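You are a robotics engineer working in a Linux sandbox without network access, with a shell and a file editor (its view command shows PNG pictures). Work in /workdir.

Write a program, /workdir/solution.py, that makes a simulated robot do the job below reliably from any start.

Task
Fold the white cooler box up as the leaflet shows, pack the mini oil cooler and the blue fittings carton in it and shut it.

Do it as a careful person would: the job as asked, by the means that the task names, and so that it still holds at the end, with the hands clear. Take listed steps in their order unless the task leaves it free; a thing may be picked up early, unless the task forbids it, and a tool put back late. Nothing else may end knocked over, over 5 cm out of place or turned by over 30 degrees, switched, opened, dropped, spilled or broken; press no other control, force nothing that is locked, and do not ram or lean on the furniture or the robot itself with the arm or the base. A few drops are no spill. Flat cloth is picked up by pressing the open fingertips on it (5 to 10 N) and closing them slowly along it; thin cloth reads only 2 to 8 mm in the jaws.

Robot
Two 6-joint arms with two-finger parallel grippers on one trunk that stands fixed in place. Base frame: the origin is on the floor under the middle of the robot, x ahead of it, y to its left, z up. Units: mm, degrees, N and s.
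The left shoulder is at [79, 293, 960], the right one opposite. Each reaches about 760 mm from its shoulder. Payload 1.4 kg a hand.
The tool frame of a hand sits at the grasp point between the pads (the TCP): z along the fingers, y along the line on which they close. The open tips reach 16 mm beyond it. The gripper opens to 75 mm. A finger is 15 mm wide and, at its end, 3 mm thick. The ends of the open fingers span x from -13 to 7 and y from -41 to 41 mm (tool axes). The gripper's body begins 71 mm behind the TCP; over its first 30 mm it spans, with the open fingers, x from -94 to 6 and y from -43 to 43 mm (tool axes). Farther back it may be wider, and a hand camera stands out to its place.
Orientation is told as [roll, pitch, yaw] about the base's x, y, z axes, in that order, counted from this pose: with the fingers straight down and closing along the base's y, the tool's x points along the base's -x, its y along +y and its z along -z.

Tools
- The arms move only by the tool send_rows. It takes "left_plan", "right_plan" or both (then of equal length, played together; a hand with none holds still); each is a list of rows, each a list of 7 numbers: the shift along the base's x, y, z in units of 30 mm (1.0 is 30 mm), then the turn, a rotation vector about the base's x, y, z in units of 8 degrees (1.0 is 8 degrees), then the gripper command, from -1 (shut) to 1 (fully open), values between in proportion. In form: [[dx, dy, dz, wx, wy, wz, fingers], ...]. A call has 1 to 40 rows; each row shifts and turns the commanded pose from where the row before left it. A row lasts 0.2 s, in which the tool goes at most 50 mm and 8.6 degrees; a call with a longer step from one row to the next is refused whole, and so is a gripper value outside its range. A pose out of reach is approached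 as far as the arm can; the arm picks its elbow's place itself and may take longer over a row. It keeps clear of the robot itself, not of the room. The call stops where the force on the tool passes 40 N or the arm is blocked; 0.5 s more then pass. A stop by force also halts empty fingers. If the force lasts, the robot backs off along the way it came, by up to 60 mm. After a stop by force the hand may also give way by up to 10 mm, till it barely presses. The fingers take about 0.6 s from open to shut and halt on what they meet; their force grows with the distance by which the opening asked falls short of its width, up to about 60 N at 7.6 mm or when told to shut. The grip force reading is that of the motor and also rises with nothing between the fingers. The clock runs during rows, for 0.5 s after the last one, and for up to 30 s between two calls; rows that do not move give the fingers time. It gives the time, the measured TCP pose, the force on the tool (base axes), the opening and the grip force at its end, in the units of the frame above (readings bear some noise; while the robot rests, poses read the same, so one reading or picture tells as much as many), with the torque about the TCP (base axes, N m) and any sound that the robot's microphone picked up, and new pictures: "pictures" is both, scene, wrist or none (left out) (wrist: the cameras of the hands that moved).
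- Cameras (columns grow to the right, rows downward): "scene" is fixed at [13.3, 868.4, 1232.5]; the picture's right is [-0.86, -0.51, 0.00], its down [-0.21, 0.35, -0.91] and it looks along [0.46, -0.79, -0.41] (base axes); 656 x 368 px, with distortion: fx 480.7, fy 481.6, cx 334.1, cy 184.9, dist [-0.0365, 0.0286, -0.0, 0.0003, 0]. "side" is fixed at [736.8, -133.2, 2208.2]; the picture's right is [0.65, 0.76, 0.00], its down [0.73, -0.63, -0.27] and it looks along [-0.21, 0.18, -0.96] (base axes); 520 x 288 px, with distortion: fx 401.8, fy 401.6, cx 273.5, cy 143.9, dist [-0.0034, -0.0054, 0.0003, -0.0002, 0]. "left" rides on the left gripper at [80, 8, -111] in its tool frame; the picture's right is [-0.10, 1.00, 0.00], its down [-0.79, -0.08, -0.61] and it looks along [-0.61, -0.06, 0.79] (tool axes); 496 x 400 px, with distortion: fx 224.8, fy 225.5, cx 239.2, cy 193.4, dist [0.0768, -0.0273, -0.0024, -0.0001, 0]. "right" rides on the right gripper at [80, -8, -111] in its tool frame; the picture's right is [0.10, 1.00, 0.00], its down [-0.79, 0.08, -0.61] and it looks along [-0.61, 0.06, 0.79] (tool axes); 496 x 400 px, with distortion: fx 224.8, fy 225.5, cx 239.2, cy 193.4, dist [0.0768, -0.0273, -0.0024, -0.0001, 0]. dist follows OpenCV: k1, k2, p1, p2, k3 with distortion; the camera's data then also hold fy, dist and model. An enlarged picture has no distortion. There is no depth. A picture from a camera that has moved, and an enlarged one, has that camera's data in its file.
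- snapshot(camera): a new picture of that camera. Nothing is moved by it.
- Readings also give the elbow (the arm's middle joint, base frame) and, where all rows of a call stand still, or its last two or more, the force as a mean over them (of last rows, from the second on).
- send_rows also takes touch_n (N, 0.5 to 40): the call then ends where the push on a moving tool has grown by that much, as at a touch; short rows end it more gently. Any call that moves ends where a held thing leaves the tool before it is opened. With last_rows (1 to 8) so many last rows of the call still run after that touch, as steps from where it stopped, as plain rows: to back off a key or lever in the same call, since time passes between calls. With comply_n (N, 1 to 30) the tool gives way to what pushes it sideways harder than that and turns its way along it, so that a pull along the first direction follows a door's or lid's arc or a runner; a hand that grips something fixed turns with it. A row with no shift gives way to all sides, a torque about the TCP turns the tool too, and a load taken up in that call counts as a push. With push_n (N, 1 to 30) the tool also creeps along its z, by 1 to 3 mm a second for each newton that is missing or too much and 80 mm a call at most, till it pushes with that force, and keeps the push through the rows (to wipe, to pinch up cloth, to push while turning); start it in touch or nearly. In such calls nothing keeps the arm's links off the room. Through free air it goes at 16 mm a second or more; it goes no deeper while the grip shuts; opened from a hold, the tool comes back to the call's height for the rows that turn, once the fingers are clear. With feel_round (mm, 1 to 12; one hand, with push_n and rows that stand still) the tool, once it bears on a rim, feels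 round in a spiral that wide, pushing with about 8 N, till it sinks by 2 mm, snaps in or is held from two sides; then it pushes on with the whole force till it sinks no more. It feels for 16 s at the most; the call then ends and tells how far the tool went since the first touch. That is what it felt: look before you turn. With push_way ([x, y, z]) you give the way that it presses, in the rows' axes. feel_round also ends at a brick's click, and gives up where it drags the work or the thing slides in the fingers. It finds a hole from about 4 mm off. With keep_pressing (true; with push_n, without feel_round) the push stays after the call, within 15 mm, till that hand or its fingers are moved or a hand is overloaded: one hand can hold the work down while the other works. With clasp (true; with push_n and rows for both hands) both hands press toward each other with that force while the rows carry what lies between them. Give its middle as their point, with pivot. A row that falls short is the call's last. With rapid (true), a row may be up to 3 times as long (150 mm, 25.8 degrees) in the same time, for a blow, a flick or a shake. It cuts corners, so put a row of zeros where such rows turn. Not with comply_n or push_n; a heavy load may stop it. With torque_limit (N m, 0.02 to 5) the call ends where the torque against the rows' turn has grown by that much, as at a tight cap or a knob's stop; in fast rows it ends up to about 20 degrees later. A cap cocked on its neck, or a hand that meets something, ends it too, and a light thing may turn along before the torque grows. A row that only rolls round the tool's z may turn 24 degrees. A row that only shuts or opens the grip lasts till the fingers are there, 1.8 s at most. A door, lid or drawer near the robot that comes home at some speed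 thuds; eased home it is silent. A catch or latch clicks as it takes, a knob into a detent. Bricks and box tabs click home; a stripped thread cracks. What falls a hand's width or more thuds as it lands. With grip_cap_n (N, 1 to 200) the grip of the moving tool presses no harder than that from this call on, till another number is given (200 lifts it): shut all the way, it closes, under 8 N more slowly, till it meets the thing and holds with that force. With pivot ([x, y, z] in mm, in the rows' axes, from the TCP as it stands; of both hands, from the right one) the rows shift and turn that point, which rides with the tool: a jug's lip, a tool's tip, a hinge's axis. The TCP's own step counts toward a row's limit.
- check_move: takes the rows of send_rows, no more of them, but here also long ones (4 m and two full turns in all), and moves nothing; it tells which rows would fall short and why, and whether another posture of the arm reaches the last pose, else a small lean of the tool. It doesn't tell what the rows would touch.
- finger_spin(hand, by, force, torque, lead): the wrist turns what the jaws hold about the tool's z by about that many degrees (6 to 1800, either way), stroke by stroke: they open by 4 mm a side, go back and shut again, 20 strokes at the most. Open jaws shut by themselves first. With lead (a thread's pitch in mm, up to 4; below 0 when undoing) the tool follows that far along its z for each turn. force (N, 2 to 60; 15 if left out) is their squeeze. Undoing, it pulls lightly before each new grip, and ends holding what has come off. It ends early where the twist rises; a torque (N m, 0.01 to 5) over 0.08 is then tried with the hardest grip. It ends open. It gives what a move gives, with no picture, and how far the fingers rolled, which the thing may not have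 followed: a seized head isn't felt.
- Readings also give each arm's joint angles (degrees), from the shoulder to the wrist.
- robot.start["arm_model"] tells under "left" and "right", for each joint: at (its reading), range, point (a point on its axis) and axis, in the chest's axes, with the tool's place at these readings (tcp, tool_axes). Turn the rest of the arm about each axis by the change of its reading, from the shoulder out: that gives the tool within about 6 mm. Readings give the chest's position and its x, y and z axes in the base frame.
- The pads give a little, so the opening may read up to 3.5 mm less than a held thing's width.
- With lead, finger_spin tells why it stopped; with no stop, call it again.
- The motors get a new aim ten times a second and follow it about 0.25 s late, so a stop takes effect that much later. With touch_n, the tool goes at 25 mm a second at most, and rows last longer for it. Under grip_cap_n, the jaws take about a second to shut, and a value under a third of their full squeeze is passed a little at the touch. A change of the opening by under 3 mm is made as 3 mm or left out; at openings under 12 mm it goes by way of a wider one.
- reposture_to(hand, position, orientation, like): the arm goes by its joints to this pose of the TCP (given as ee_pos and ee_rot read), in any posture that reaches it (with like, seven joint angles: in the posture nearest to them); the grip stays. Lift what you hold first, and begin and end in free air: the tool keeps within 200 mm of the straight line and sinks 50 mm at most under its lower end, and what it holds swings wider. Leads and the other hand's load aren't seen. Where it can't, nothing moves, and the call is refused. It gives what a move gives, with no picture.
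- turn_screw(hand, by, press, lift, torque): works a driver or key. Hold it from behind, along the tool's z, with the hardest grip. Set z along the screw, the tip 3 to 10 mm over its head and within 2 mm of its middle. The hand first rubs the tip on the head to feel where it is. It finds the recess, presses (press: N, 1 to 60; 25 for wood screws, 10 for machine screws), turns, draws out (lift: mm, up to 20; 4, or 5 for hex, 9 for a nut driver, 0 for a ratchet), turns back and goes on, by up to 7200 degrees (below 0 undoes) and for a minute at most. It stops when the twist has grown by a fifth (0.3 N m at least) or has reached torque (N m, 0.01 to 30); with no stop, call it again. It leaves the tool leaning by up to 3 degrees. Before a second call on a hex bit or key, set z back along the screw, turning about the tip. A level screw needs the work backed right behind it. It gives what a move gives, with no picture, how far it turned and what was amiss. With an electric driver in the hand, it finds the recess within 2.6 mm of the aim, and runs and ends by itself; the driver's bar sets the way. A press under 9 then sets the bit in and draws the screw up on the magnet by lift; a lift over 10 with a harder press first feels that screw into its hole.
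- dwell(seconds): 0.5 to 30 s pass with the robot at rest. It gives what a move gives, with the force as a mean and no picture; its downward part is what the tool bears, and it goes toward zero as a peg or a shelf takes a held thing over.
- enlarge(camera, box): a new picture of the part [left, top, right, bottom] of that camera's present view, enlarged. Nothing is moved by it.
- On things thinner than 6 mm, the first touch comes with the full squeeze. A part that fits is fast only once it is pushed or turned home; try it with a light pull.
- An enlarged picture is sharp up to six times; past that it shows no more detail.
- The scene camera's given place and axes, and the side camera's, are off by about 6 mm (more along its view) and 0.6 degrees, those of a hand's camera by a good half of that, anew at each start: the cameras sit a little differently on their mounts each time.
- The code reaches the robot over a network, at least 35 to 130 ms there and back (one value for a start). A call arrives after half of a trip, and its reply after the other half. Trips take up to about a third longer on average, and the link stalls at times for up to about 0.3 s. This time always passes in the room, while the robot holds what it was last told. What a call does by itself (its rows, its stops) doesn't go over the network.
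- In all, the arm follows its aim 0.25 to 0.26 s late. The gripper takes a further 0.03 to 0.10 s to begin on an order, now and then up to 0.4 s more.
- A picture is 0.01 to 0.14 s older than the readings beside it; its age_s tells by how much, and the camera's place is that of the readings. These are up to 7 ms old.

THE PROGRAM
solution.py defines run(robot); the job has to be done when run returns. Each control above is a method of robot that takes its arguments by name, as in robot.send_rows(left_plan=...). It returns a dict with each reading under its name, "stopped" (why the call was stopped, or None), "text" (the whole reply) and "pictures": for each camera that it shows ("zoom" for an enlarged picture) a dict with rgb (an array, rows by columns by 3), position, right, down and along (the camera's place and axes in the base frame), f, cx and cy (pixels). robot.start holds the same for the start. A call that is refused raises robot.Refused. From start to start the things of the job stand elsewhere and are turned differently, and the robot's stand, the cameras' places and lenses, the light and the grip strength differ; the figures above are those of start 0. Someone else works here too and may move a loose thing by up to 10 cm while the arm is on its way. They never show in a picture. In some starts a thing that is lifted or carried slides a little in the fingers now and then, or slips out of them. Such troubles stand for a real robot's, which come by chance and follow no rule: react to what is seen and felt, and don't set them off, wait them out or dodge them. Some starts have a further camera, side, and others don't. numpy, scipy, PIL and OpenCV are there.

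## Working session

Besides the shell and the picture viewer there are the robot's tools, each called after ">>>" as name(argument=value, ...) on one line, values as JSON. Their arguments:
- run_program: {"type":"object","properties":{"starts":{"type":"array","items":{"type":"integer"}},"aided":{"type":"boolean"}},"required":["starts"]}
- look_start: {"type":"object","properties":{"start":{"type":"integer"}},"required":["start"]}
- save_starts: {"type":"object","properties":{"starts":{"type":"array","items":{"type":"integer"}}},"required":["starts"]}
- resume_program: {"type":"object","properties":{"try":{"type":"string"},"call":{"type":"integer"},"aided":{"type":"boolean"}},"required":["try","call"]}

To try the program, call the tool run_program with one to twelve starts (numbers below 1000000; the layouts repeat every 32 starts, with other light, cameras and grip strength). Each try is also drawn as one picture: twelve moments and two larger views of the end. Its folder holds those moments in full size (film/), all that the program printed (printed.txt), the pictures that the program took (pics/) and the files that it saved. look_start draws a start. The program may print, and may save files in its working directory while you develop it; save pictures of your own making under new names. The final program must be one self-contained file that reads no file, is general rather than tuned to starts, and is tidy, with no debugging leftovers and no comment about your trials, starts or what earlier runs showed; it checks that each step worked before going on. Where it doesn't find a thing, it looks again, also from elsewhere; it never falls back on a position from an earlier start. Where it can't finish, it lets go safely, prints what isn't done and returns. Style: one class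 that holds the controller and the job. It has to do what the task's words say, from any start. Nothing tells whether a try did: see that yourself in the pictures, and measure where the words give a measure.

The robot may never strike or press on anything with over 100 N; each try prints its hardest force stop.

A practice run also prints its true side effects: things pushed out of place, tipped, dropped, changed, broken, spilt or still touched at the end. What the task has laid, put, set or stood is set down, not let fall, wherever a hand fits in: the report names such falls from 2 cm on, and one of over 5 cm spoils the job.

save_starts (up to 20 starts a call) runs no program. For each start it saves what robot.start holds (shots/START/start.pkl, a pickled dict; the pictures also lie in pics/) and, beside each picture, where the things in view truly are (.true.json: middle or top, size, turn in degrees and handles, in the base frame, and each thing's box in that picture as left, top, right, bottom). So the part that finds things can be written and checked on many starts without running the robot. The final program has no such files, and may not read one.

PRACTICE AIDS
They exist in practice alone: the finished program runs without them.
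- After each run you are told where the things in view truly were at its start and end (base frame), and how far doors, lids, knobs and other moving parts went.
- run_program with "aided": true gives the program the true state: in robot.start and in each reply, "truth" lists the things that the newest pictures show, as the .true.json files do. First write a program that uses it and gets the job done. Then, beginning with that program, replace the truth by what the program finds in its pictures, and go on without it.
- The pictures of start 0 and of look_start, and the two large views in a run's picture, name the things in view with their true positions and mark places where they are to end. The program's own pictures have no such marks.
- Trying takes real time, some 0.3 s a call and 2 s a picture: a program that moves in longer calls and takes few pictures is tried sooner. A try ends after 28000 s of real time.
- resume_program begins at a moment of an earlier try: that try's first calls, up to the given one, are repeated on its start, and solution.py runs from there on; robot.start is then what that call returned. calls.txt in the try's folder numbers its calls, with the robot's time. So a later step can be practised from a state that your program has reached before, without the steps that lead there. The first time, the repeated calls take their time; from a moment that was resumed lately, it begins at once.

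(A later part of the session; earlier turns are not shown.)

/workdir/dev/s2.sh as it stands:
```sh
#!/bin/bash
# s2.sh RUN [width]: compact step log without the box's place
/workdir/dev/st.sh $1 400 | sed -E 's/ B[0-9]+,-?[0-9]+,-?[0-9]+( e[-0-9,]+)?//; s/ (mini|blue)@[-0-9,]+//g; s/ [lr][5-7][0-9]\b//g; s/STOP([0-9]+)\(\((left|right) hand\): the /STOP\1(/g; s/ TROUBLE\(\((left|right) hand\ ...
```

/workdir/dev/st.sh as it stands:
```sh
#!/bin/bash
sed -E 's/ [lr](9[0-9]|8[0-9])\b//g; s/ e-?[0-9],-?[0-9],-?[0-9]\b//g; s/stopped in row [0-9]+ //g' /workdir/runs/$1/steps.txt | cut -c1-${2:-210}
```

View /workdir/runs/094_start26/film.png

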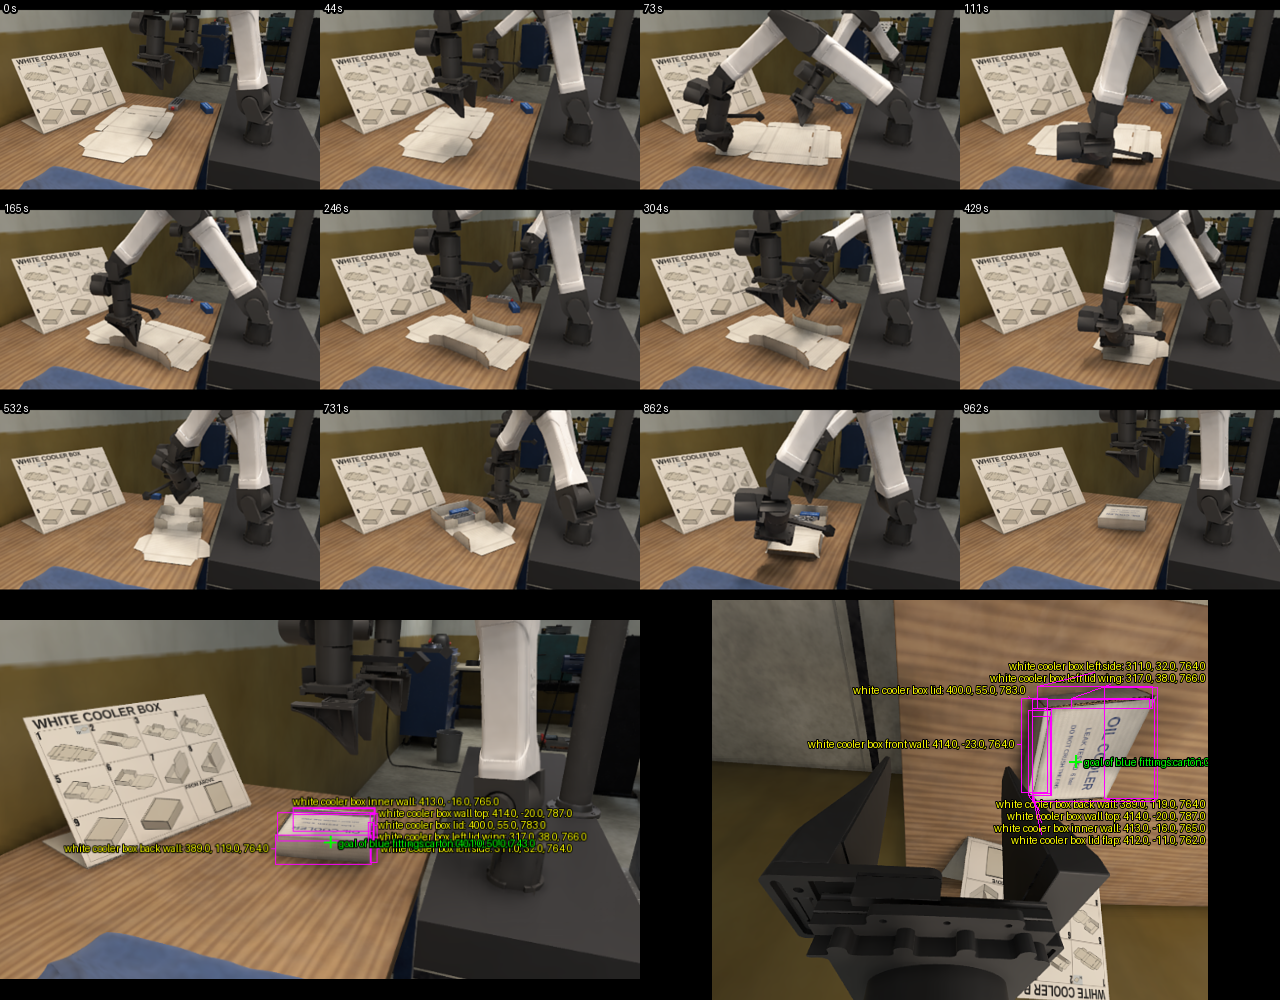

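>>> run_program(starts=[28,29,30,31,54,55,73,74], aided=false)

```text
start 28: the program ran to its end; ended at 1007 s after 638 calls; force stops 0; side effects: none; picture: runs/095_start28/film.png
truly, at the start (base frame, mm): white cooler box middle [368.0, 151.0, 741.0], turned -102.0 degrees; mini oil cooler middle [519.0, -154.0, 753.0], turned -55.0 degrees; white cooler box inside top [370.0, 150.0, 743.0], turned -102.0 degrees; blue fittings carton middle [333.0, -160.0, 753.0], turned -130.0 degrees; white cooler box front wall middle [276.0, 170.0, 741.0], turned to -0.0 degrees (shut 90.0, open 0.0); white cooler box wall top middle [250.0, 176.0, 741.0], turned to -0.0 degrees (shut 90.0, open 0.0); white cooler box inner wall middle [226.0, 181.0, 741.0], turned to -0.0 degrees (shut 90.0, open 0.0); white cooler box right front ear middle [249.0, 59.0, 741.0], turned to -0.0 degrees (shut 90.0, open 0.0); white cooler box right side middle [344.0, 39.0, 741.0], turned to 0.0 degrees (shut 90.0, open 0.0); white cooler box left front ear middle [297.0, 282.0, 741.0], turned to -0.0 degrees (shut 90.0, open 0.0); white cooler box left side middle [392.0, 262.0, 741.0], turned to 0.0 degrees (shut 90.0, open 0.0); white cooler box back wall middle [460.0, 131.0, 741.0], turned to -0.0 degrees (shut 90.0, open 0.0); white cooler box right back ear middle [436.0, 20.0, 741.0], turned to 0.0 degrees (shut 90.0, open 0.0); white cooler box left back ear middle [483.0, 242.0, 741.0], turned to 0.0 degrees (shut 90.0, open 0.0); white cooler box lid middle [547.0, 112.0, 741.0], turned to -0.0 degrees (shut 90.0, open 0.0); white cooler box right lid wing middle [528.0, 10.0, 741.0], turned to 0.0 degrees (shut 90.0, open 0.0)
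truly, at the end (base frame, mm): white cooler box middle [420.0, 12.0, 741.0], turned 10.0 degrees; mini oil cooler middle [417.0, 41.0, 756.0], turned 10.0 degrees; white cooler box inside top [419.0, 14.0, 743.0], turned 10.0 degrees; blue fittings carton middle [411.0, -16.0, 756.0], turned -170.0 degrees; white cooler box left back ear middle [343.0, 68.0, 764.0], turned to 89.8 degrees (shut 90.0, open 0.0); white cooler box back wall middle [407.0, 84.0, 764.0], turned to 87.4 degrees (shut 90.0, open 0.0); white cooler box wall top middle [432.0, -55.0, 787.0], turned to 81.9 degrees (shut 90.0, open 0.0); white cooler box lid middle [418.0, 19.0, 783.0], turned to 95.3 degrees (shut 90.0, open 0.0); white cooler box front wall middle [432.0, -58.0, 764.0], turned to 89.4 degrees (shut 90.0, open 0.0); white cooler box inner wall middle [431.0, -51.0, 765.0], turned to 97.1 degrees (shut 90.0, open 0.0); white cooler box left lid wing middle [333.0, 2.0, 766.0], turned to 91.1 degrees (shut 90.0, open 0.0); white cooler box lid flap middle [430.0, -47.0, 762.0], turned to 84.3 degrees (shut 90.0, open 0.0); white cooler box left side middle [329.0, -4.0, 764.0], turned to 89.7 degrees (shut 90.0, open 0.0); white cooler box right back ear middle [473.0, 91.0, 764.0], turned to 89.8 degrees (shut 90.0, open 0.0); white cooler box right front ear middle [494.0, -44.0, 764.0], turned to 89.6 degrees (shut 90.0, open 0.0); white cooler box right lid wing middle [505.0, 32.0, 766.0], turned to 87.8 degrees (shut 90.0, open 0.0)
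truly, parts that move: white cooler box front wall turns from 90 (shut) to 0 (open) degrees: -0 at the start, -1 to 90.6 on the way, 89.4 at the end; white cooler box wall top turns from 90 (shut) to 0 (open) degrees: -0 at the start, -0 to 98 on the way, 81.9 at the end; white cooler box inner wall turns from 90 (shut) to 0 (open) degrees: -0 at the start, -0 to 106.8 on the way, 97.1 at the end; white cooler box right front ear turns from 90 (shut) to 0 (open) degrees: -0 at the start, -22.5 to 151.2 on the way, 89.6 at the end; white cooler box right side turns from 90 (shut) to 0 (open) degrees: 0 at the start, -0.1 to 145.9 on the way, 89.7 at the end; white cooler box left front ear turns from 90 (shut) to 0 (open) degrees: -0 at the start, -77.2 to 151.3 on the way, 89.6 at the end; white cooler box left side turns from 90 (shut) to 0 (open) degrees: 0 at the start, 0 to 162.1 on the way, 89.7 at the end; white cooler box back wall turns from 90 (shut) to 0 (open) degrees: -0 at the start, -0.7 to 90.6 on the way, 87.4 at the end
 DONE t1000 real 1627

start 29: the program ran to its end; ended at 1108 s after 721 calls; force stops 0; side effects: none; picture: runs/095_start29/film.png
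truly, at the start (base frame, mm): white cooler box middle [497.0, 236.0, 741.0], turned -19.0 degrees; mini oil cooler middle [593.0, 7.0, 753.0], turned 111.0 degrees; white cooler box inside top [498.0, 238.0, 743.0], turned -19.0 degrees; blue fittings carton middle [464.0, -18.0, 753.0], turned -151.0 degrees; white cooler box left side middle [389.0, 274.0, 741.0], turned to 0.0 degrees (shut 90.0, open 0.0); white cooler box left front ear middle [357.0, 183.0, 741.0], turned to -0.0 degrees (shut 90.0, open 0.0); white cooler box left back ear middle [421.0, 362.0, 741.0], turned to 0.0 degrees (shut 90.0, open 0.0); white cooler box front wall middle [466.0, 147.0, 741.0], turned to -0.0 degrees (shut 90.0, open 0.0); white cooler box left lid wing middle [461.0, 446.0, 741.0], turned to 0.0 degrees (shut 90.0, open 0.0); white cooler box back wall middle [528.0, 325.0, 741.0], turned to -0.0 degrees (shut 90.0, open 0.0); white cooler box wall top middle [457.0, 123.0, 741.0], turned to -0.0 degrees (shut 90.0, open 0.0); white cooler box inner wall middle [449.0, 99.0, 741.0], turned to 0.0 degrees (shut 90.0, open 0.0); white cooler box lid middle [558.0, 409.0, 741.0], turned to 0.0 degrees (shut 90.0, open 0.0); white cooler box right side middle [605.0, 198.0, 741.0], turned to 0.0 degrees (shut 90.0, open 0.0); white cooler box right front ear middle [572.0, 107.0, 741.0], turned to -0.0 degrees (shut 90.0, open 0.0); white cooler box right back ear middle [635.0, 287.0, 741.0], turned to 0.0 degrees (shut 90.0, open 0.0)
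truly, at the end (base frame, mm): white cooler box middle [415.0, 55.0, 741.0], turned 13.0 degrees; mini oil cooler middle [406.0, 82.0, 756.0], turned -168.0 degrees; white cooler box inside top [415.0, 56.0, 743.0], turned 13.0 degrees; blue fittings carton middle [403.0, 26.0, 756.0], turned -167.0 degrees; white cooler box left back ear middle [336.0, 107.0, 764.0], turned to 89.4 degrees (shut 90.0, open 0.0); white cooler box back wall middle [399.0, 125.0, 764.0], turned to 87.4 degrees (shut 90.0, open 0.0); white cooler box lid middle [414.0, 61.0, 783.0], turned to 95.5 degrees (shut 90.0, open 0.0); white cooler box left lid wing middle [330.0, 41.0, 766.0], turned to 94.3 degrees (shut 90.0, open 0.0); white cooler box left side middle [326.0, 34.0, 764.0], turned to 89.8 degrees (shut 90.0, open 0.0); white cooler box right back ear middle [465.0, 136.0, 764.0], turned to 89.4 degrees (shut 90.0, open 0.0); white cooler box left front ear middle [369.0, -26.0, 764.0], turned to 89.6 degrees (shut 90.0, open 0.0); white cooler box wall top middle [430.0, -12.0, 786.0], turned to 93.7 degrees (shut 90.0, open 0.0); white cooler box front wall middle [431.0, -16.0, 764.0], turned to 89.4 degrees (shut 90.0, open 0.0); white cooler box inner wall middle [429.0, -9.0, 764.0], turned to 85.7 degrees (shut 90.0, open 0.0); white cooler box right lid wing middle [500.0, 79.0, 766.0], turned to 87.6 degrees (shut 90.0, open 0.0); white cooler box lid flap middle [428.0, -4.0, 762.0], turned to 83.7 degrees (shut 90.0, open 0.0)
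truly, parts that move: white cooler box left side turns from 90 (shut) to 0 (open) degrees: 0 at the start, 0 to 161.6 on the way, 89.8 at the end; white cooler box left front ear turns from 90 (shut) to 0 (open) degrees: -0 at the start, -75.2 to 151.1 on the way, 89.6 at the end; white cooler box left back ear turns from 90 (shut) to 0 (open) degrees: 0 at the start, -75.7 to 151 on the way, 89.4 at the end; white cooler box front wall turns from 90 (shut) to 0 (open) degrees: -0 at the start, -0.2 to 90.6 on the way, 89.4 at the end; white cooler box left lid wing turns from 90 (shut) to 0 (open) degrees: 0 at the start, -0.1 to 161.8 on the way, 94.3 at the end; white cooler box back wall turns from 90 (shut) to 0 (open) degrees: -0 at the start, -0.6 to 90.6 on the way, 87.4 at the end; white cooler box wall top turns from 90 (shut) to 0 (open) degrees: -0 at the start, -0 to 98.6 on the way, 93.7 at the end; white cooler box inner wall turns from 90 (shut) to 0 (open) degrees: 0 at the start, 0 to 110.2 on the way, 85.7 at the end
 DONE t1099 real 1823

start 30: the program ran to its end; ended at 907 s after 630 calls; force stops 0; side effects: none; picture: runs/095_start30/film.png
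truly, at the start (base frame, mm): white cooler box middle [374.0, 187.0, 741.0], turned -106.0 degrees; mini oil cooler middle [516.0, -92.0, 753.0], turned 124.0 degrees; white cooler box inside top [376.0, 187.0, 743.0], turned -106.0 degrees; blue fittings carton middle [323.0, -25.0, 753.0], turned 125.0 degrees; white cooler box front wall middle [283.0, 212.0, 741.0], turned to -0.0 degrees (shut 90.0, open 0.0); white cooler box wall top middle [259.0, 219.0, 741.0], turned to -0.0 degrees (shut 90.0, open 0.0); white cooler box inner wall middle [234.0, 226.0, 741.0], turned to 0.0 degrees (shut 90.0, open 0.0); white cooler box right front ear middle [250.0, 103.0, 741.0], turned to -0.0 degrees (shut 90.0, open 0.0); white cooler box left front ear middle [312.0, 323.0, 741.0], turned to -0.0 degrees (shut 90.0, open 0.0); white cooler box right side middle [344.0, 77.0, 741.0], turned to 0.0 degrees (shut 90.0, open 0.0); white cooler box left side middle [405.0, 297.0, 741.0], turned to 0.0 degrees (shut 90.0, open 0.0); white cooler box back wall middle [465.0, 162.0, 741.0], turned to -0.0 degrees (shut 90.0, open 0.0); white cooler box right back ear middle [434.0, 52.0, 741.0], turned to 0.0 degrees (shut 90.0, open 0.0); white cooler box left back ear middle [495.0, 272.0, 741.0], turned to 0.0 degrees (shut 90.0, open 0.0); white cooler box lid middle [551.0, 138.0, 741.0], turned to 0.0 degrees (shut 90.0, open 0.0); white cooler box right lid wing middle [526.0, 37.0, 741.0], turned to 0.0 degrees (shut 90.0, open 0.0)
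truly, at the end (base frame, mm): white cooler box middle [425.0, 53.0, 741.0], turned 10.0 degrees; mini oil cooler middle [422.0, 79.0, 756.0], turned -171.0 degrees; white cooler box inside top [425.0, 55.0, 743.0], turned 10.0 degrees; blue fittings carton middle [419.0, 25.0, 756.0], turned 9.0 degrees; white cooler box left back ear middle [348.0, 109.0, 764.0], turned to 89.4 degrees (shut 90.0, open 0.0); white cooler box back wall middle [412.0, 125.0, 764.0], turned to 87.4 degrees (shut 90.0, open 0.0); white cooler box lid middle [424.0, 60.0, 783.0], turned to 95.4 degrees (shut 90.0, open 0.0); white cooler box left lid wing middle [339.0, 43.0, 766.0], turned to 93.0 degrees (shut 90.0, open 0.0); white cooler box left side middle [335.0, 37.0, 764.0], turned to 89.7 degrees (shut 90.0, open 0.0); white cooler box right back ear middle [478.0, 132.0, 764.0], turned to 89.4 degrees (shut 90.0, open 0.0); white cooler box left front ear middle [375.0, -26.0, 764.0], turned to 89.6 degrees (shut 90.0, open 0.0); white cooler box wall top middle [437.0, -14.0, 786.0], turned to 90.8 degrees (shut 90.0, open 0.0); white cooler box front wall middle [438.0, -18.0, 764.0], turned to 89.3 degrees (shut 90.0, open 0.0); white cooler box inner wall middle [437.0, -11.0, 764.0], turned to 88.3 degrees (shut 90.0, open 0.0); white cooler box right lid wing middle [510.0, 74.0, 766.0], turned to 87.6 degrees (shut 90.0, open 0.0); white cooler box lid flap middle [436.0, -6.0, 762.0], turned to 84.1 degrees (shut 90.0, open 0.0)
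truly, parts that move: white cooler box front wall turns from 90 (shut) to 0 (open) degrees: -0 at the start, -0.2 to 90.6 on the way, 89.3 at the end; white cooler box wall top turns from 90 (shut) to 0 (open) degrees: -0 at the start, -0 to 97.7 on the way, 90.8 at the end; white cooler box inner wall turns from 90 (shut) to 0 (open) degrees: 0 at the start, 0 to 103.9 on the way, 88.3 at the end; white cooler box right front ear turns from 90 (shut) to 0 (open) degrees: -0 at the start, -17.4 to 151.3 on the way, 89.6 at the end; white cooler box left front ear turns from 90 (shut) to 0 (open) degrees: -0 at the start, -16.1 to 151.8 on the way, 89.6 at the end; white cooler box right side turns from 90 (shut) to 0 (open) degrees: 0 at the start, 0 to 143.9 on the way, 89.7 at the end; white cooler box left side turns from 90 (shut) to 0 (open) degrees: 0 at the start, 0 to 143.5 on the way, 89.7 at the end; white cooler box back wall turns from 90 (shut) to 0 (open) degrees: -0 at the start, -1.2 to 90.6 on the way, 87.4 at the end
 DONE t898 real 1548

start 31: the program ran to its end; ended at 463 s after 292 calls; force stops 0; side effects: none; picture: runs/095_start31/film.png
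truly, at the start (base frame, mm): white cooler box middle [474.0, 201.0, 741.0], turned -42.0 degrees; mini oil cooler middle [601.0, -76.0, 753.0], turned -63.0 degrees; white cooler box inside top [475.0, 202.0, 743.0], turned -42.0 degrees; blue fittings carton middle [476.0, -53.0, 753.0], turned -150.0 degrees; white cooler box left front ear middle [325.0, 204.0, 741.0], turned to -0.0 degrees (shut 90.0, open 0.0); white cooler box left side middle [389.0, 277.0, 741.0], turned to 0.0 degrees (shut 90.0, open 0.0); white cooler box front wall middle [412.0, 131.0, 741.0], turned to -0.0 degrees (shut 90.0, open 0.0); white cooler box wall top middle [394.0, 111.0, 741.0], turned to -0.0 degrees (shut 90.0, open 0.0); white cooler box inner wall middle [377.0, 92.0, 741.0], turned to 0.0 degrees (shut 90.0, open 0.0); white cooler box left back ear middle [451.0, 347.0, 741.0], turned to 0.0 degrees (shut 90.0, open 0.0); white cooler box back wall middle [537.0, 271.0, 741.0], turned to -0.0 degrees (shut 90.0, open 0.0); white cooler box right front ear middle [495.0, 53.0, 741.0], turned to -0.0 degrees (shut 90.0, open 0.0); white cooler box right side middle [560.0, 125.0, 741.0], turned to 0.0 degrees (shut 90.0, open 0.0); white cooler box left lid wing middle [520.0, 409.0, 741.0], turned to 0.0 degrees (shut 90.0, open 0.0); white cooler box right back ear middle [622.0, 195.0, 741.0], turned to 0.0 degrees (shut 90.0, open 0.0); white cooler box lid middle [596.0, 338.0, 741.0], turned to 0.0 degrees (shut 90.0, open 0.0)
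truly, at the end (base frame, mm): white cooler box middle [400.0, 213.0, 741.0], turned -105.0 degrees; mini oil cooler middle [601.0, -76.0, 753.0], turned -63.0 degrees; white cooler box inside top [402.0, 212.0, 743.0], turned -105.0 degrees; blue fittings carton middle [412.0, -99.0, 753.0], turned -151.0 degrees; white cooler box right front ear middle [282.0, 143.0, 764.0], turned to -10.8 degrees (shut 90.0, open 0.0); white cooler box right side middle [376.0, 123.0, 764.0], turned to 87.4 degrees (shut 90.0, open 0.0); white cooler box front wall middle [309.0, 237.0, 742.0], turned to 0.0 degrees (shut 90.0, open 0.0); white cooler box wall top middle [284.0, 244.0, 742.0], turned to -0.0 degrees (shut 90.0, open 0.0); white cooler box inner wall middle [260.0, 250.0, 742.0], turned to -0.0 degrees (shut 90.0, open 0.0); white cooler box right back ear middle [465.0, 94.0, 764.0], turned to -11.1 degrees (shut 90.0, open 0.0); white cooler box left side middle [424.0, 302.0, 764.0], turned to 86.7 degrees (shut 90.0, open 0.0); white cooler box left front ear middle [333.0, 333.0, 764.0], turned to -13.1 degrees (shut 90.0, open 0.0); white cooler box back wall middle [491.0, 188.0, 742.0], turned to 0.0 degrees (shut 90.0, open 0.0); white cooler box left back ear middle [516.0, 284.0, 764.0], turned to -13.3 degrees (shut 90.0, open 0.0); white cooler box lid middle [577.0, 165.0, 742.0], turned to -0.0 degrees (shut 90.0, open 0.0); white cooler box right lid wing middle [553.0, 64.0, 742.0], turned to 0.3 degrees (shut 90.0, open 0.0)
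truly, parts that move: white cooler box left front ear turns from 90 (shut) to 0 (open) degrees: -0 at the start, -27.8 to 0.2 on the way, -13.1 at the end; white cooler box left side turns from 90 (shut) to 0 (open) degrees: 0 at the start, 0 to 148.2 on the way, 86.7 at the end; white cooler box front wall turns from 90 (shut) to 0 (open) degrees: -0 at the start, -0 to 0.2 on the way, 0 at the end; white cooler box wall top turns from 90 (shut) to 0 (open) degrees: -0 at the start, -0 to -0 on the way, -0 at the end; white cooler box inner wall turns from 90 (shut) to 0 (open) degrees: 0 at the start, 0 to 0 on the way, -0 at the end; white cooler box left back ear turns from 90 (shut) to 0 (open) degrees: 0 at the start, -28 to 0.2 on the way, -13.3 at the end; white cooler box back wall turns from 90 (shut) to 0 (open) degrees: -0 at the start, -0.1 to 0.2 on the way, 0 at the end; white cooler box right front ear turns from 90 (shut) to 0 (open) degrees: -0 at the start, -24.1 to 0.4 on the way, -10.8 at the end
UNFINISHED Unfinished('move the blue fittings carton aside') t462 real 781

start 54: the program ran to its end; ended at 846 s after 554 calls; force stops 0; side effects: none; picture: runs/095_start54/film.png
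truly, at the start (base frame, mm): white cooler box middle [451.0, 31.0, 741.0], turned -28.0 degrees; mini oil cooler middle [328.0, -224.0, 753.0], turned -91.0 degrees; white cooler box inside top [452.0, 32.0, 743.0], turned -28.0 degrees; blue fittings carton middle [444.0, -234.0, 753.0], turned -139.0 degrees; folded blue t-shirt middle [382.0, 566.0, 769.0], turned -89.0 degrees; folded blue t-shirt middle [390.0, 557.0, 749.0], turned -91.0 degrees; white cooler box inner wall middle [382.0, -97.0, 741.0], turned to 0.0 degrees (shut 90.0, open 0.0); white cooler box wall top middle [394.0, -75.0, 741.0], turned to -0.0 degrees (shut 90.0, open 0.0); white cooler box left lid wing middle [447.0, 244.0, 741.0], turned to 0.0 degrees (shut 90.0, open 0.0); white cooler box front wall middle [407.0, -52.0, 741.0], turned to -0.0 degrees (shut 90.0, open 0.0); white cooler box right front ear middle [506.0, -108.0, 741.0], turned to -0.0 degrees (shut 90.0, open 0.0); white cooler box left front ear middle [305.0, -1.0, 741.0], turned to -0.0 degrees (shut 90.0, open 0.0); white cooler box lid flap middle [577.0, 267.0, 741.0], turned to 0.0 degrees (shut 90.0, open 0.0); white cooler box left back ear middle [395.0, 167.0, 741.0], turned to 0.0 degrees (shut 90.0, open 0.0); white cooler box lid middle [537.0, 193.0, 741.0], turned to 0.0 degrees (shut 90.0, open 0.0); white cooler box right side middle [552.0, -23.0, 741.0], turned to 0.0 degrees (shut 90.0, open 0.0)
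truly, at the end (base frame, mm): white cooler box middle [411.0, 47.0, 741.0], turned 9.0 degrees; mini oil cooler middle [406.0, 75.0, 756.0], turned -173.0 degrees; white cooler box inside top [411.0, 48.0, 743.0], turned 9.0 degrees; blue fittings carton middle [399.0, 19.0, 756.0], turned -172.0 degrees; white cooler box left back ear middle [335.0, 104.0, 764.0], turned to 89.4 degrees (shut 90.0, open 0.0); white cooler box back wall middle [400.0, 118.0, 764.0], turned to 87.4 degrees (shut 90.0, open 0.0); white cooler box lid middle [410.0, 54.0, 783.0], turned to 95.4 degrees (shut 90.0, open 0.0); white cooler box left lid wing middle [326.0, 38.0, 766.0], turned to 94.4 degrees (shut 90.0, open 0.0); white cooler box left side middle [321.0, 32.0, 764.0], turned to 89.7 degrees (shut 90.0, open 0.0); white cooler box left front ear middle [359.0, -31.0, 764.0], turned to 89.6 degrees (shut 90.0, open 0.0); white cooler box right back ear middle [466.0, 125.0, 764.0], turned to 89.4 degrees (shut 90.0, open 0.0); white cooler box wall top middle [422.0, -21.0, 787.0], turned to 88.5 degrees (shut 90.0, open 0.0); white cooler box front wall middle [422.0, -24.0, 764.0], turned to 89.3 degrees (shut 90.0, open 0.0); white cooler box inner wall middle [421.0, -17.0, 765.0], turned to 90.6 degrees (shut 90.0, open 0.0); white cooler box lid flap middle [420.0, -13.0, 762.0], turned to 84.2 degrees (shut 90.0, open 0.0); white cooler box right lid wing middle [496.0, 65.0, 766.0], turned to 90.4 degrees (shut 90.0, open 0.0)
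truly, parts that move: white cooler box inner wall turns from 90 (shut) to 0 (open) degrees: 0 at the start, 0 to 109.1 on the way, 90.6 at the end; white cooler box wall top turns from 90 (shut) to 0 (open) degrees: -0 at the start, -0 to 97.5 on the way, 88.5 at the end; white cooler box left lid wing turns from 90 (shut) to 0 (open) degrees: 0 at the start, 0 to 161.9 on the way, 94.4 at the end; white cooler box front wall turns from 90 (shut) to 0 (open) degrees: -0 at the start, -0.3 to 90.6 on the way, 89.3 at the end; white cooler box right front ear turns from 90 (shut) to 0 (open) degrees: -0 at the start, -32.1 to 151.2 on the way, 89.6 at the end; white cooler box left front ear turns from 90 (shut) to 0 (open) degrees: -0 at the start, -27.4 to 150.7 on the way, 89.6 at the end; white cooler box lid flap turns from 90 (shut) to 0 (open) degrees: 0 at the start, 0 to 104.6 on the way, 84.2 at the end; white cooler box left back ear turns from 90 (shut) to 0 (open) degrees: 0 at the start, -27.8 to 152.1 on the way, 89.4 at the end
 DONE t838 real 1466

start 55: the program ran to its end; ended at 918 s after 629 calls; force stops 1, the hardest at 40 N; side effects: none; picture: runs/095_start55/film.png
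truly, at the start (base frame, mm): white cooler box middle [411.0, 28.0, 741.0], turned 69.0 degrees; mini oil cooler middle [589.0, -207.0, 753.0], turned 173.0 degrees; white cooler box inside top [409.0, 28.0, 743.0], turned 69.0 degrees; blue fittings carton middle [391.0, -194.0, 753.0], turned 154.0 degrees; white cooler box back wall middle [323.0, 61.0, 741.0], turned to -0.0 degrees (shut 90.0, open 0.0); white cooler box right back ear middle [363.0, 168.0, 741.0], turned to 0.0 degrees (shut 90.0, open 0.0); white cooler box lid middle [239.0, 93.0, 741.0], turned to -0.0 degrees (shut 90.0, open 0.0); white cooler box right lid wing middle [274.0, 191.0, 741.0], turned to 0.0 degrees (shut 90.0, open 0.0); white cooler box right side middle [451.0, 135.0, 741.0], turned to -0.0 degrees (shut 90.0, open 0.0); white cooler box lid flap middle [160.0, 123.0, 741.0], turned to -0.0 degrees (shut 90.0, open 0.0); white cooler box left back ear middle [283.0, -46.0, 741.0], turned to 0.0 degrees (shut 90.0, open 0.0); white cooler box left lid wing middle [200.0, -3.0, 741.0], turned to 0.0 degrees (shut 90.0, open 0.0); white cooler box left side middle [370.0, -79.0, 741.0], turned to 0.0 degrees (shut 90.0, open 0.0); white cooler box front wall middle [499.0, -6.0, 741.0], turned to -0.0 degrees (shut 90.0, open 0.0); white cooler box right front ear middle [542.0, 100.0, 741.0], turned to -0.0 degrees (shut 90.0, open 0.0); white cooler box wall top middle [523.0, -15.0, 741.0], turned to 0.0 degrees (shut 90.0, open 0.0)
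truly, at the end (base frame, mm): white cooler box middle [412.0, 14.0, 741.0], turned 11.0 degrees; mini oil cooler middle [409.0, 39.0, 756.0], turned -169.0 degrees; white cooler box inside top [411.0, 15.0, 743.0], turned 11.0 degrees; blue fittings carton middle [396.0, -17.0, 756.0], turned -170.0 degrees; white cooler box left back ear middle [333.0, 68.0, 764.0], turned to 89.6 degrees (shut 90.0, open 0.0); white cooler box left front ear middle [363.0, -66.0, 764.0], turned to 89.6 degrees (shut 90.0, open 0.0); white cooler box back wall middle [397.0, 85.0, 764.0], turned to 87.4 degrees (shut 90.0, open 0.0); white cooler box wall top middle [425.0, -53.0, 787.0], turned to 87.6 degrees (shut 90.0, open 0.0); white cooler box lid middle [410.0, 21.0, 783.0], turned to 95.4 degrees (shut 90.0, open 0.0); white cooler box front wall middle [426.0, -57.0, 764.0], turned to 89.3 degrees (shut 90.0, open 0.0); white cooler box inner wall middle [424.0, -50.0, 765.0], turned to 91.5 degrees (shut 90.0, open 0.0); white cooler box right back ear middle [463.0, 94.0, 764.0], turned to 89.6 degrees (shut 90.0, open 0.0); white cooler box lid flap middle [423.0, -45.0, 762.0], turned to 84.2 degrees (shut 90.0, open 0.0); white cooler box left lid wing middle [327.0, 2.0, 766.0], turned to 94.6 degrees (shut 90.0, open 0.0); white cooler box left side middle [322.0, -4.0, 764.0], turned to 89.7 degrees (shut 90.0, open 0.0); white cooler box right front ear middle [487.0, -41.0, 764.0], turned to 89.6 degrees (shut 90.0, open 0.0)
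truly, parts that move: white cooler box back wall turns from 90 (shut) to 0 (open) degrees: -0 at the start, -1.4 to 90.6 on the way, 87.4 at the end; white cooler box right back ear turns from 90 (shut) to 0 (open) degrees: 0 at the start, -14.4 to 147.5 on the way, 89.6 at the end; white cooler box lid turns from 90 (shut) to 0 (open) degrees: -0 at the start, -0.4 to 95.4 on the way, 95.4 at the end; white cooler box right lid wing turns from 90 (shut) to 0 (open) degrees: 0 at the start, 0 to 160.6 on the way, 94 at the end; white cooler box right side turns from 90 (shut) to 0 (open) degrees: -0 at the start, -0 to 142.9 on the way, 89.7 at the end; white cooler box lid flap turns from 90 (shut) to 0 (open) degrees: -0 at the start, -0.1 to 106.8 on the way, 84.2 at the end; white cooler box left back ear turns from 90 (shut) to 0 (open) degrees: 0 at the start, -14 to 150.9 on the way, 89.6 at the end; white cooler box left lid wing turns from 90 (shut) to 0 (open) degrees: 0 at the start, 0 to 161.4 on the way, 94.6 at the end
 DONE t912 real 1527

start 73: the program ran to its end; ended at 979 s after 648 calls; force stops 0; side effects: none; picture: runs/095_start73/film.png
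truly, at the start (base frame, mm): white cooler box middle [516.0, 170.0, 741.0], turned 23.0 degrees; mini oil cooler middle [491.0, -57.0, 753.0], turned 168.0 degrees; white cooler box inside top [515.0, 172.0, 743.0], turned 23.0 degrees; blue fittings carton middle [334.0, -89.0, 753.0], turned 156.0 degrees; white cooler box left back ear middle [374.0, 211.0, 741.0], turned to 0.0 degrees (shut 90.0, open 0.0); white cooler box left lid wing middle [347.0, 300.0, 741.0], turned to 0.0 degrees (shut 90.0, open 0.0); white cooler box left side middle [411.0, 125.0, 741.0], turned to 0.0 degrees (shut 90.0, open 0.0); white cooler box back wall middle [479.0, 257.0, 741.0], turned to -0.0 degrees (shut 90.0, open 0.0); white cooler box lid middle [444.0, 339.0, 741.0], turned to 0.0 degrees (shut 90.0, open 0.0); white cooler box left front ear middle [449.0, 36.0, 741.0], turned to -0.0 degrees (shut 90.0, open 0.0); white cooler box lid flap middle [411.0, 416.0, 741.0], turned to 0.0 degrees (shut 90.0, open 0.0); white cooler box front wall middle [553.0, 83.0, 741.0], turned to -0.0 degrees (shut 90.0, open 0.0); white cooler box right back ear middle [584.0, 301.0, 741.0], turned to 0.0 degrees (shut 90.0, open 0.0); white cooler box right lid wing middle [538.0, 382.0, 741.0], turned to 0.0 degrees (shut 90.0, open 0.0); white cooler box wall top middle [563.0, 60.0, 741.0], turned to -0.0 degrees (shut 90.0, open 0.0); white cooler box right side middle [621.0, 215.0, 741.0], turned to 0.0 degrees (shut 90.0, open 0.0)
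truly, at the end (base frame, mm): white cooler box middle [406.0, 51.0, 741.0], turned 10.0 degrees; mini oil cooler middle [399.0, 73.0, 756.0], turned -171.0 degrees; white cooler box inside top [405.0, 52.0, 743.0], turned 10.0 degrees; blue fittings carton middle [390.0, 19.0, 756.0], turned -171.0 degrees; white cooler box left back ear middle [329.0, 107.0, 764.0], turned to 89.6 degrees (shut 90.0, open 0.0); white cooler box back wall middle [393.0, 122.0, 764.0], turned to 87.4 degrees (shut 90.0, open 0.0); white cooler box lid middle [405.0, 58.0, 783.0], turned to 95.4 degrees (shut 90.0, open 0.0); white cooler box left lid wing middle [320.0, 41.0, 766.0], turned to 94.6 degrees (shut 90.0, open 0.0); white cooler box left side middle [315.0, 35.0, 764.0], turned to 89.7 degrees (shut 90.0, open 0.0); white cooler box right back ear middle [459.0, 129.0, 764.0], turned to 89.6 degrees (shut 90.0, open 0.0); white cooler box left front ear middle [355.0, -27.0, 764.0], turned to 89.6 degrees (shut 90.0, open 0.0); white cooler box wall top middle [417.0, -17.0, 787.0], turned to 84.9 degrees (shut 90.0, open 0.0); white cooler box front wall middle [418.0, -20.0, 764.0], turned to 89.4 degrees (shut 90.0, open 0.0); white cooler box inner wall middle [417.0, -13.0, 765.0], turned to 94.3 degrees (shut 90.0, open 0.0); white cooler box right lid wing middle [491.0, 70.0, 766.0], turned to 87.7 degrees (shut 90.0, open 0.0); white cooler box lid flap middle [416.0, -9.0, 762.0], turned to 84.1 degrees (shut 90.0, open 0.0)
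truly, parts that move: white cooler box left back ear turns from 90 (shut) to 0 (open) degrees: 0 at the start, -27.8 to 151.7 on the way, 89.6 at the end; white cooler box left lid wing turns from 90 (shut) to 0 (open) degrees: 0 at the start, -0.1 to 161.8 on the way, 94.6 at the end; white cooler box left side turns from 90 (shut) to 0 (open) degrees: 0 at the start, -0.1 to 147.6 on the way, 89.7 at the end; white cooler box back wall turns from 90 (shut) to 0 (open) degrees: -0 at the start, -1.1 to 90.6 on the way, 87.4 at the end; white cooler box lid turns from 90 (shut) to 0 (open) degrees: 0 at the start, -0.1 to 95.4 on the way, 95.4 at the end; white cooler box left front ear turns from 90 (shut) to 0 (open) degrees: -0 at the start, -27.6 to 151.3 on the way, 89.6 at the end; white cooler box lid flap turns from 90 (shut) to 0 (open) degrees: 0 at the start, 0 to 107.5 on the way, 84.1 at the end; white cooler box front wall turns from 90 (shut) to 0 (open) degrees: -0 at the start, -0.7 to 90.6 on the way, 89.4 at the end
 DONE t969 real 1630

start 74: the program ran to its end; ended at 841 s after 574 calls; force stops 0; side effects: none; picture: runs/095_start74/film.png
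truly, at the start (base frame, mm): white cooler box middle [433.0, -16.0, 741.0], turned -72.0 degrees; mini oil cooler middle [583.0, -263.0, 753.0], turned 40.0 degrees; white cooler box inside top [435.0, -15.0, 743.0], turned -72.0 degrees; blue fittings carton middle [413.0, -254.0, 753.0], turned 122.0 degrees; folded blue t-shirt middle [482.0, 516.0, 769.0], turned -89.0 degrees; folded blue t-shirt middle [490.0, 507.0, 749.0], turned -91.0 degrees; white cooler box left side middle [397.0, 93.0, 741.0], turned to 0.0 degrees (shut 90.0, open 0.0); white cooler box left back ear middle [486.0, 122.0, 741.0], turned to 0.0 degrees (shut 90.0, open 0.0); white cooler box left front ear middle [306.0, 62.0, 741.0], turned to -0.0 degrees (shut 90.0, open 0.0); white cooler box left lid wing middle [577.0, 142.0, 741.0], turned to 0.0 degrees (shut 90.0, open 0.0)
truly, at the end (base frame, mm): white cooler box middle [405.0, 13.0, 741.0], turned 10.0 degrees; mini oil cooler middle [398.0, 41.0, 756.0], turned 9.0 degrees; white cooler box inside top [405.0, 15.0, 743.0], turned 10.0 degrees; blue fittings carton middle [390.0, -14.0, 756.0], turned -170.0 degrees; white cooler box left back ear middle [329.0, 70.0, 764.0], turned to 89.6 degrees (shut 90.0, open 0.0); white cooler box back wall middle [393.0, 85.0, 764.0], turned to 87.4 degrees (shut 90.0, open 0.0); white cooler box left front ear middle [355.0, -65.0, 764.0], turned to 89.6 degrees (shut 90.0, open 0.0); white cooler box wall top middle [417.0, -54.0, 787.0], turned to 83.8 degrees (shut 90.0, open 0.0); white cooler box lid middle [404.0, 20.0, 783.0], turned to 95.4 degrees (shut 90.0, open 0.0); white cooler box front wall middle [418.0, -57.0, 764.0], turned to 89.5 degrees (shut 90.0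, open 0.0); white cooler box inner wall middle [416.0, -51.0, 765.0], turned to 96.6 degrees (shut 90.0, open 0.0); white cooler box left lid wing middle [319.0, 4.0, 766.0], turned to 90.2 degrees (shut 90.0, open 0.0); white cooler box right back ear middle [459.0, 92.0, 764.0], turned to 89.6 degrees (shut 90.0, open 0.0); white cooler box lid flap middle [416.0, -46.0, 762.0], turned to 82.5 degrees (shut 90.0, open 0.0); white cooler box left side middle [315.0, -2.0, 764.0], turned to 89.7 degrees (shut 90.0, open 0.0); white cooler box right front ear middle [479.0, -43.0, 764.0], turned to 89.6 degrees (shut 90.0, open 0.0)
truly, parts that move: white cooler box left side turns from 90 (shut) to 0 (open) degrees: 0 at the start, 0 to 145.5 on the way, 89.7 at the end; white cooler box left back ear turns from 90 (shut) to 0 (open) degrees: 0 at the start, -21.8 to 151.8 on the way, 89.6 at the end; white cooler box left front ear turns from 90 (shut) to 0 (open) degrees: -0 at the start, -21.4 to 151.7 on the way, 89.6 at the end; white cooler box left lid wing turns from 90 (shut) to 0 (open) degrees: 0 at the start, -0.2 to 156.3 on the way, 90.2 at the end; white cooler box right front ear turns from 90 (shut) to 0 (open) degrees: -0 at the start, -27.1 to 151.2 on the way, 89.6 at the end; white cooler box inner wall turns from 90 (shut) to 0 (open) degrees: 0 at the start, 0 to 108.2 on the way, 96.6 at the end; white cooler box wall top turns from 90 (shut) to 0 (open) degrees: -0 at the start, -0 to 98.1 on the way, 83.8 at the end; white cooler box front wall turns from 90 (shut) to 0 (open) degrees: -0 at the start, -0.2 to 90.6 on the way, 89.5 at the end
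 DONE t833 real 1415
```

```bash
cd /workdir; dev/s2.sh 095_start31 250; cat > dev/brief.sh <<'E'
#!/bin/bash
for r in "$@"; do echo "== $r"; sed -E 's/ [lr][0-9]+!?( |$)/ /g; s/ [lr][0-9]+!?( |$)/ /g; s/ [lr][0-9]+!?( |$)/ /g; s/:[LR]\([^)]*\)//g; s/\[[0-9]+ t[0-9]+\]//; s/>[-0-9,]+(\+via)?//g; s/slid to [-0-9,]+/slid/; s/STOP[0-9]+\([^)]*\)[^)]*\)//g; s/stopped in row [0-9]+ \([a-z ]+\)//g' /workdir/runs/$r/steps.txt | tr -s ' \n' ' ' | cut -c1-800; echo; done
E
chmod +x dev/brief.sh; dev/brief.sh 095_start28 095_start29 095_start30 095_start54 095_start55 095_start73 095_start74
```

```text
 ffl1 ffr0 ffr1 r0! edges 285,-160 [18 t15]
 >380,215,-105 >375,215,-80 >375,215,-80 slid to 375,215,-80 [30 t45]
 slid to 375,215,-80 [39 t58]
 nipLS:L(0,0,-1,50) l29 [51 t78]
 turnLS:L(0,0,-1,15) [67 t126]
 >380,215,-105 carry:L(LS,20,0,-1) [79 t144]
 nipRS:L(0,0,1,50) [92 t165]
 nipRS:L(48,0,1,50) [106 t188]
 turnRS:L(0,-12,1,15) [121 t235]
 >352,35,9 shiftblu:R(12,-1,0,24) [140 t268]
 shiftblu:R(0,-1,0,24)! r47! r42! [157 t295]
 shiftblu:R(0,-1,0,24) r41! r43! r44! [174 t324]
 shiftblu:R(12,-1,0,24) [191 t351]
 shiftblu:L(24,1,0,24) l0! l0! l4 [211 t383]
 shiftblu:R(24,-1,0,24) [226 t409]
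 shiftblu:R(24,-1,0,24) [243 t435]
 shiftblu:R(0,-1,0,24) r47! r28! r36! [264 t462]
 UNFINISHED Unfinished('move the blue fittings carton aside')
== 095_start28
 ffl1 ffr0 ffr0 ffr0 ffr1 edges 190,-265 slid nipLS turnLS carry nipRS nipRS turnRS shiftmin shiftblu carry earRF earLF TROUBLE(things have moved) earLF earLF earLB NOTALLOWED earLB NOTALLOWED earLB earRB nipWT hoistWT roll HEARD(click, click) DECIDE(90,79,100) seat shiftmin shiftblu carry nipRW turnRW nipLW turnLW nipTK turnTK NOTALLOWED turnTK NOTALLOWED carry turnTK carry liftTK push tuck stop DECIDE(89,93,86) DONE 

== 095_start29
 ffl1 ffr0 ffr1 edges 245,-170 shiftmin slid slid nipLS shiftblu blue!12 TROUBLE(things have moved) shiftblu slid turnLS TROUBLE(: the held t) carry nipRS turnRS shiftmin shiftblu carry earRF earLF earLF earLB NOTALLOWED earLB NOTALLOWED earLB NOTALLOWED earLB SHORT296(row 3 (row 3: the arm would meet the robot's body; short by 8.0 mm and 0.0 degrees)) TROUBLE(a row fell short) earLB NOTALLOWED earLB earLB earRB nipWT hoistWT roll DECIDE(89,79,100) seat HEARD(click, click) shiftmin shiftblu carry nipRW turnRW nipLW turnLW nipTK turnTK carry liftLW push tuck stop DECIDE(87,95,86) DONE 

== 095_start30
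 ffl1 ffr0 ffr0 ffr0 ffr0 edges 195,-210 slid nipRS nipRS turnRS carry nipLS turnLS shiftmin shiftblu carry earRF earLF earLB earRB nipWT hoistWT roll HEARD(click, click) DECIDE(90,79,100) seat shiftmin shiftblu carry nipRW turnRW nipLW turnLW nipTK nipTK turnTK carry liftTK push tuck stop DECIDE(88,96,92) DONE 

== 095_start54
 ffl1 ffr1 r96 edges 150,-300 shiftmin slid nipRS turnRS carry nipLS turnLS carry earRF earLF earLB earRB nipWT hoistWT roll DECIDE(90,79,100) seat HEARD(click, click) shiftmin shiftblu carry nipRW turnRW nipLW turnLW nipTK nipTK turnTK carry liftTK push tuck stop DECIDE(88,94,86) DONE 

== 095_start55
 ffl1 ffr1 r71 edges 240,-305 shiftblu slid slid slid slid nipRS nipRS turnRS carry nipLS turnLS carry earRF earLF earLB earRB nipWT hoistWT roll HEARD(click, click) DECIDE(89,80,100) seat shiftmin shiftblu carry nipRW turnRW nipLW turnLW nipTK turnTK TROUBLE(: the force ) nipTK turnTK carry liftTK push tuck stop DECIDE(88,94,90) DONE 

== 095_start73
 ffl1 ffr0 ffr1 edges 245,-205 shiftmin slid slid slid nipLS TROUBLE(: the held ) turnLS carry nipRS turnRS shiftmin shiftblu carry earRF earLF earLB earRB nipWT nipWT hoistWT roll DECIDE(89,79,100) seat HEARD(click, click) shiftmin shiftblu carry nipRW turnRW nipLW turnLW nipTK nipTK turnTK carry liftTK push tuck stop DECIDE(88,95,86) DONE 

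== 095_start74
 ffl1 ffr0 ffr1 edges 250,-345 slid nipRS turnRS carry nipLS turnLS carry carry earRF earLF earLB earRB nipWT hoistWT roll HEARD(click, click) DECIDE(89,80,100) seat shiftmin shiftblu TROUBLE(: the held ) shiftblu carry nipRW turnRW nipLW turnLW nipTK turnTK carry mini!15 mini!120 liftTK mini!15 mini!120 push tuck stop DECIDE(89,94,86) DONE 
```

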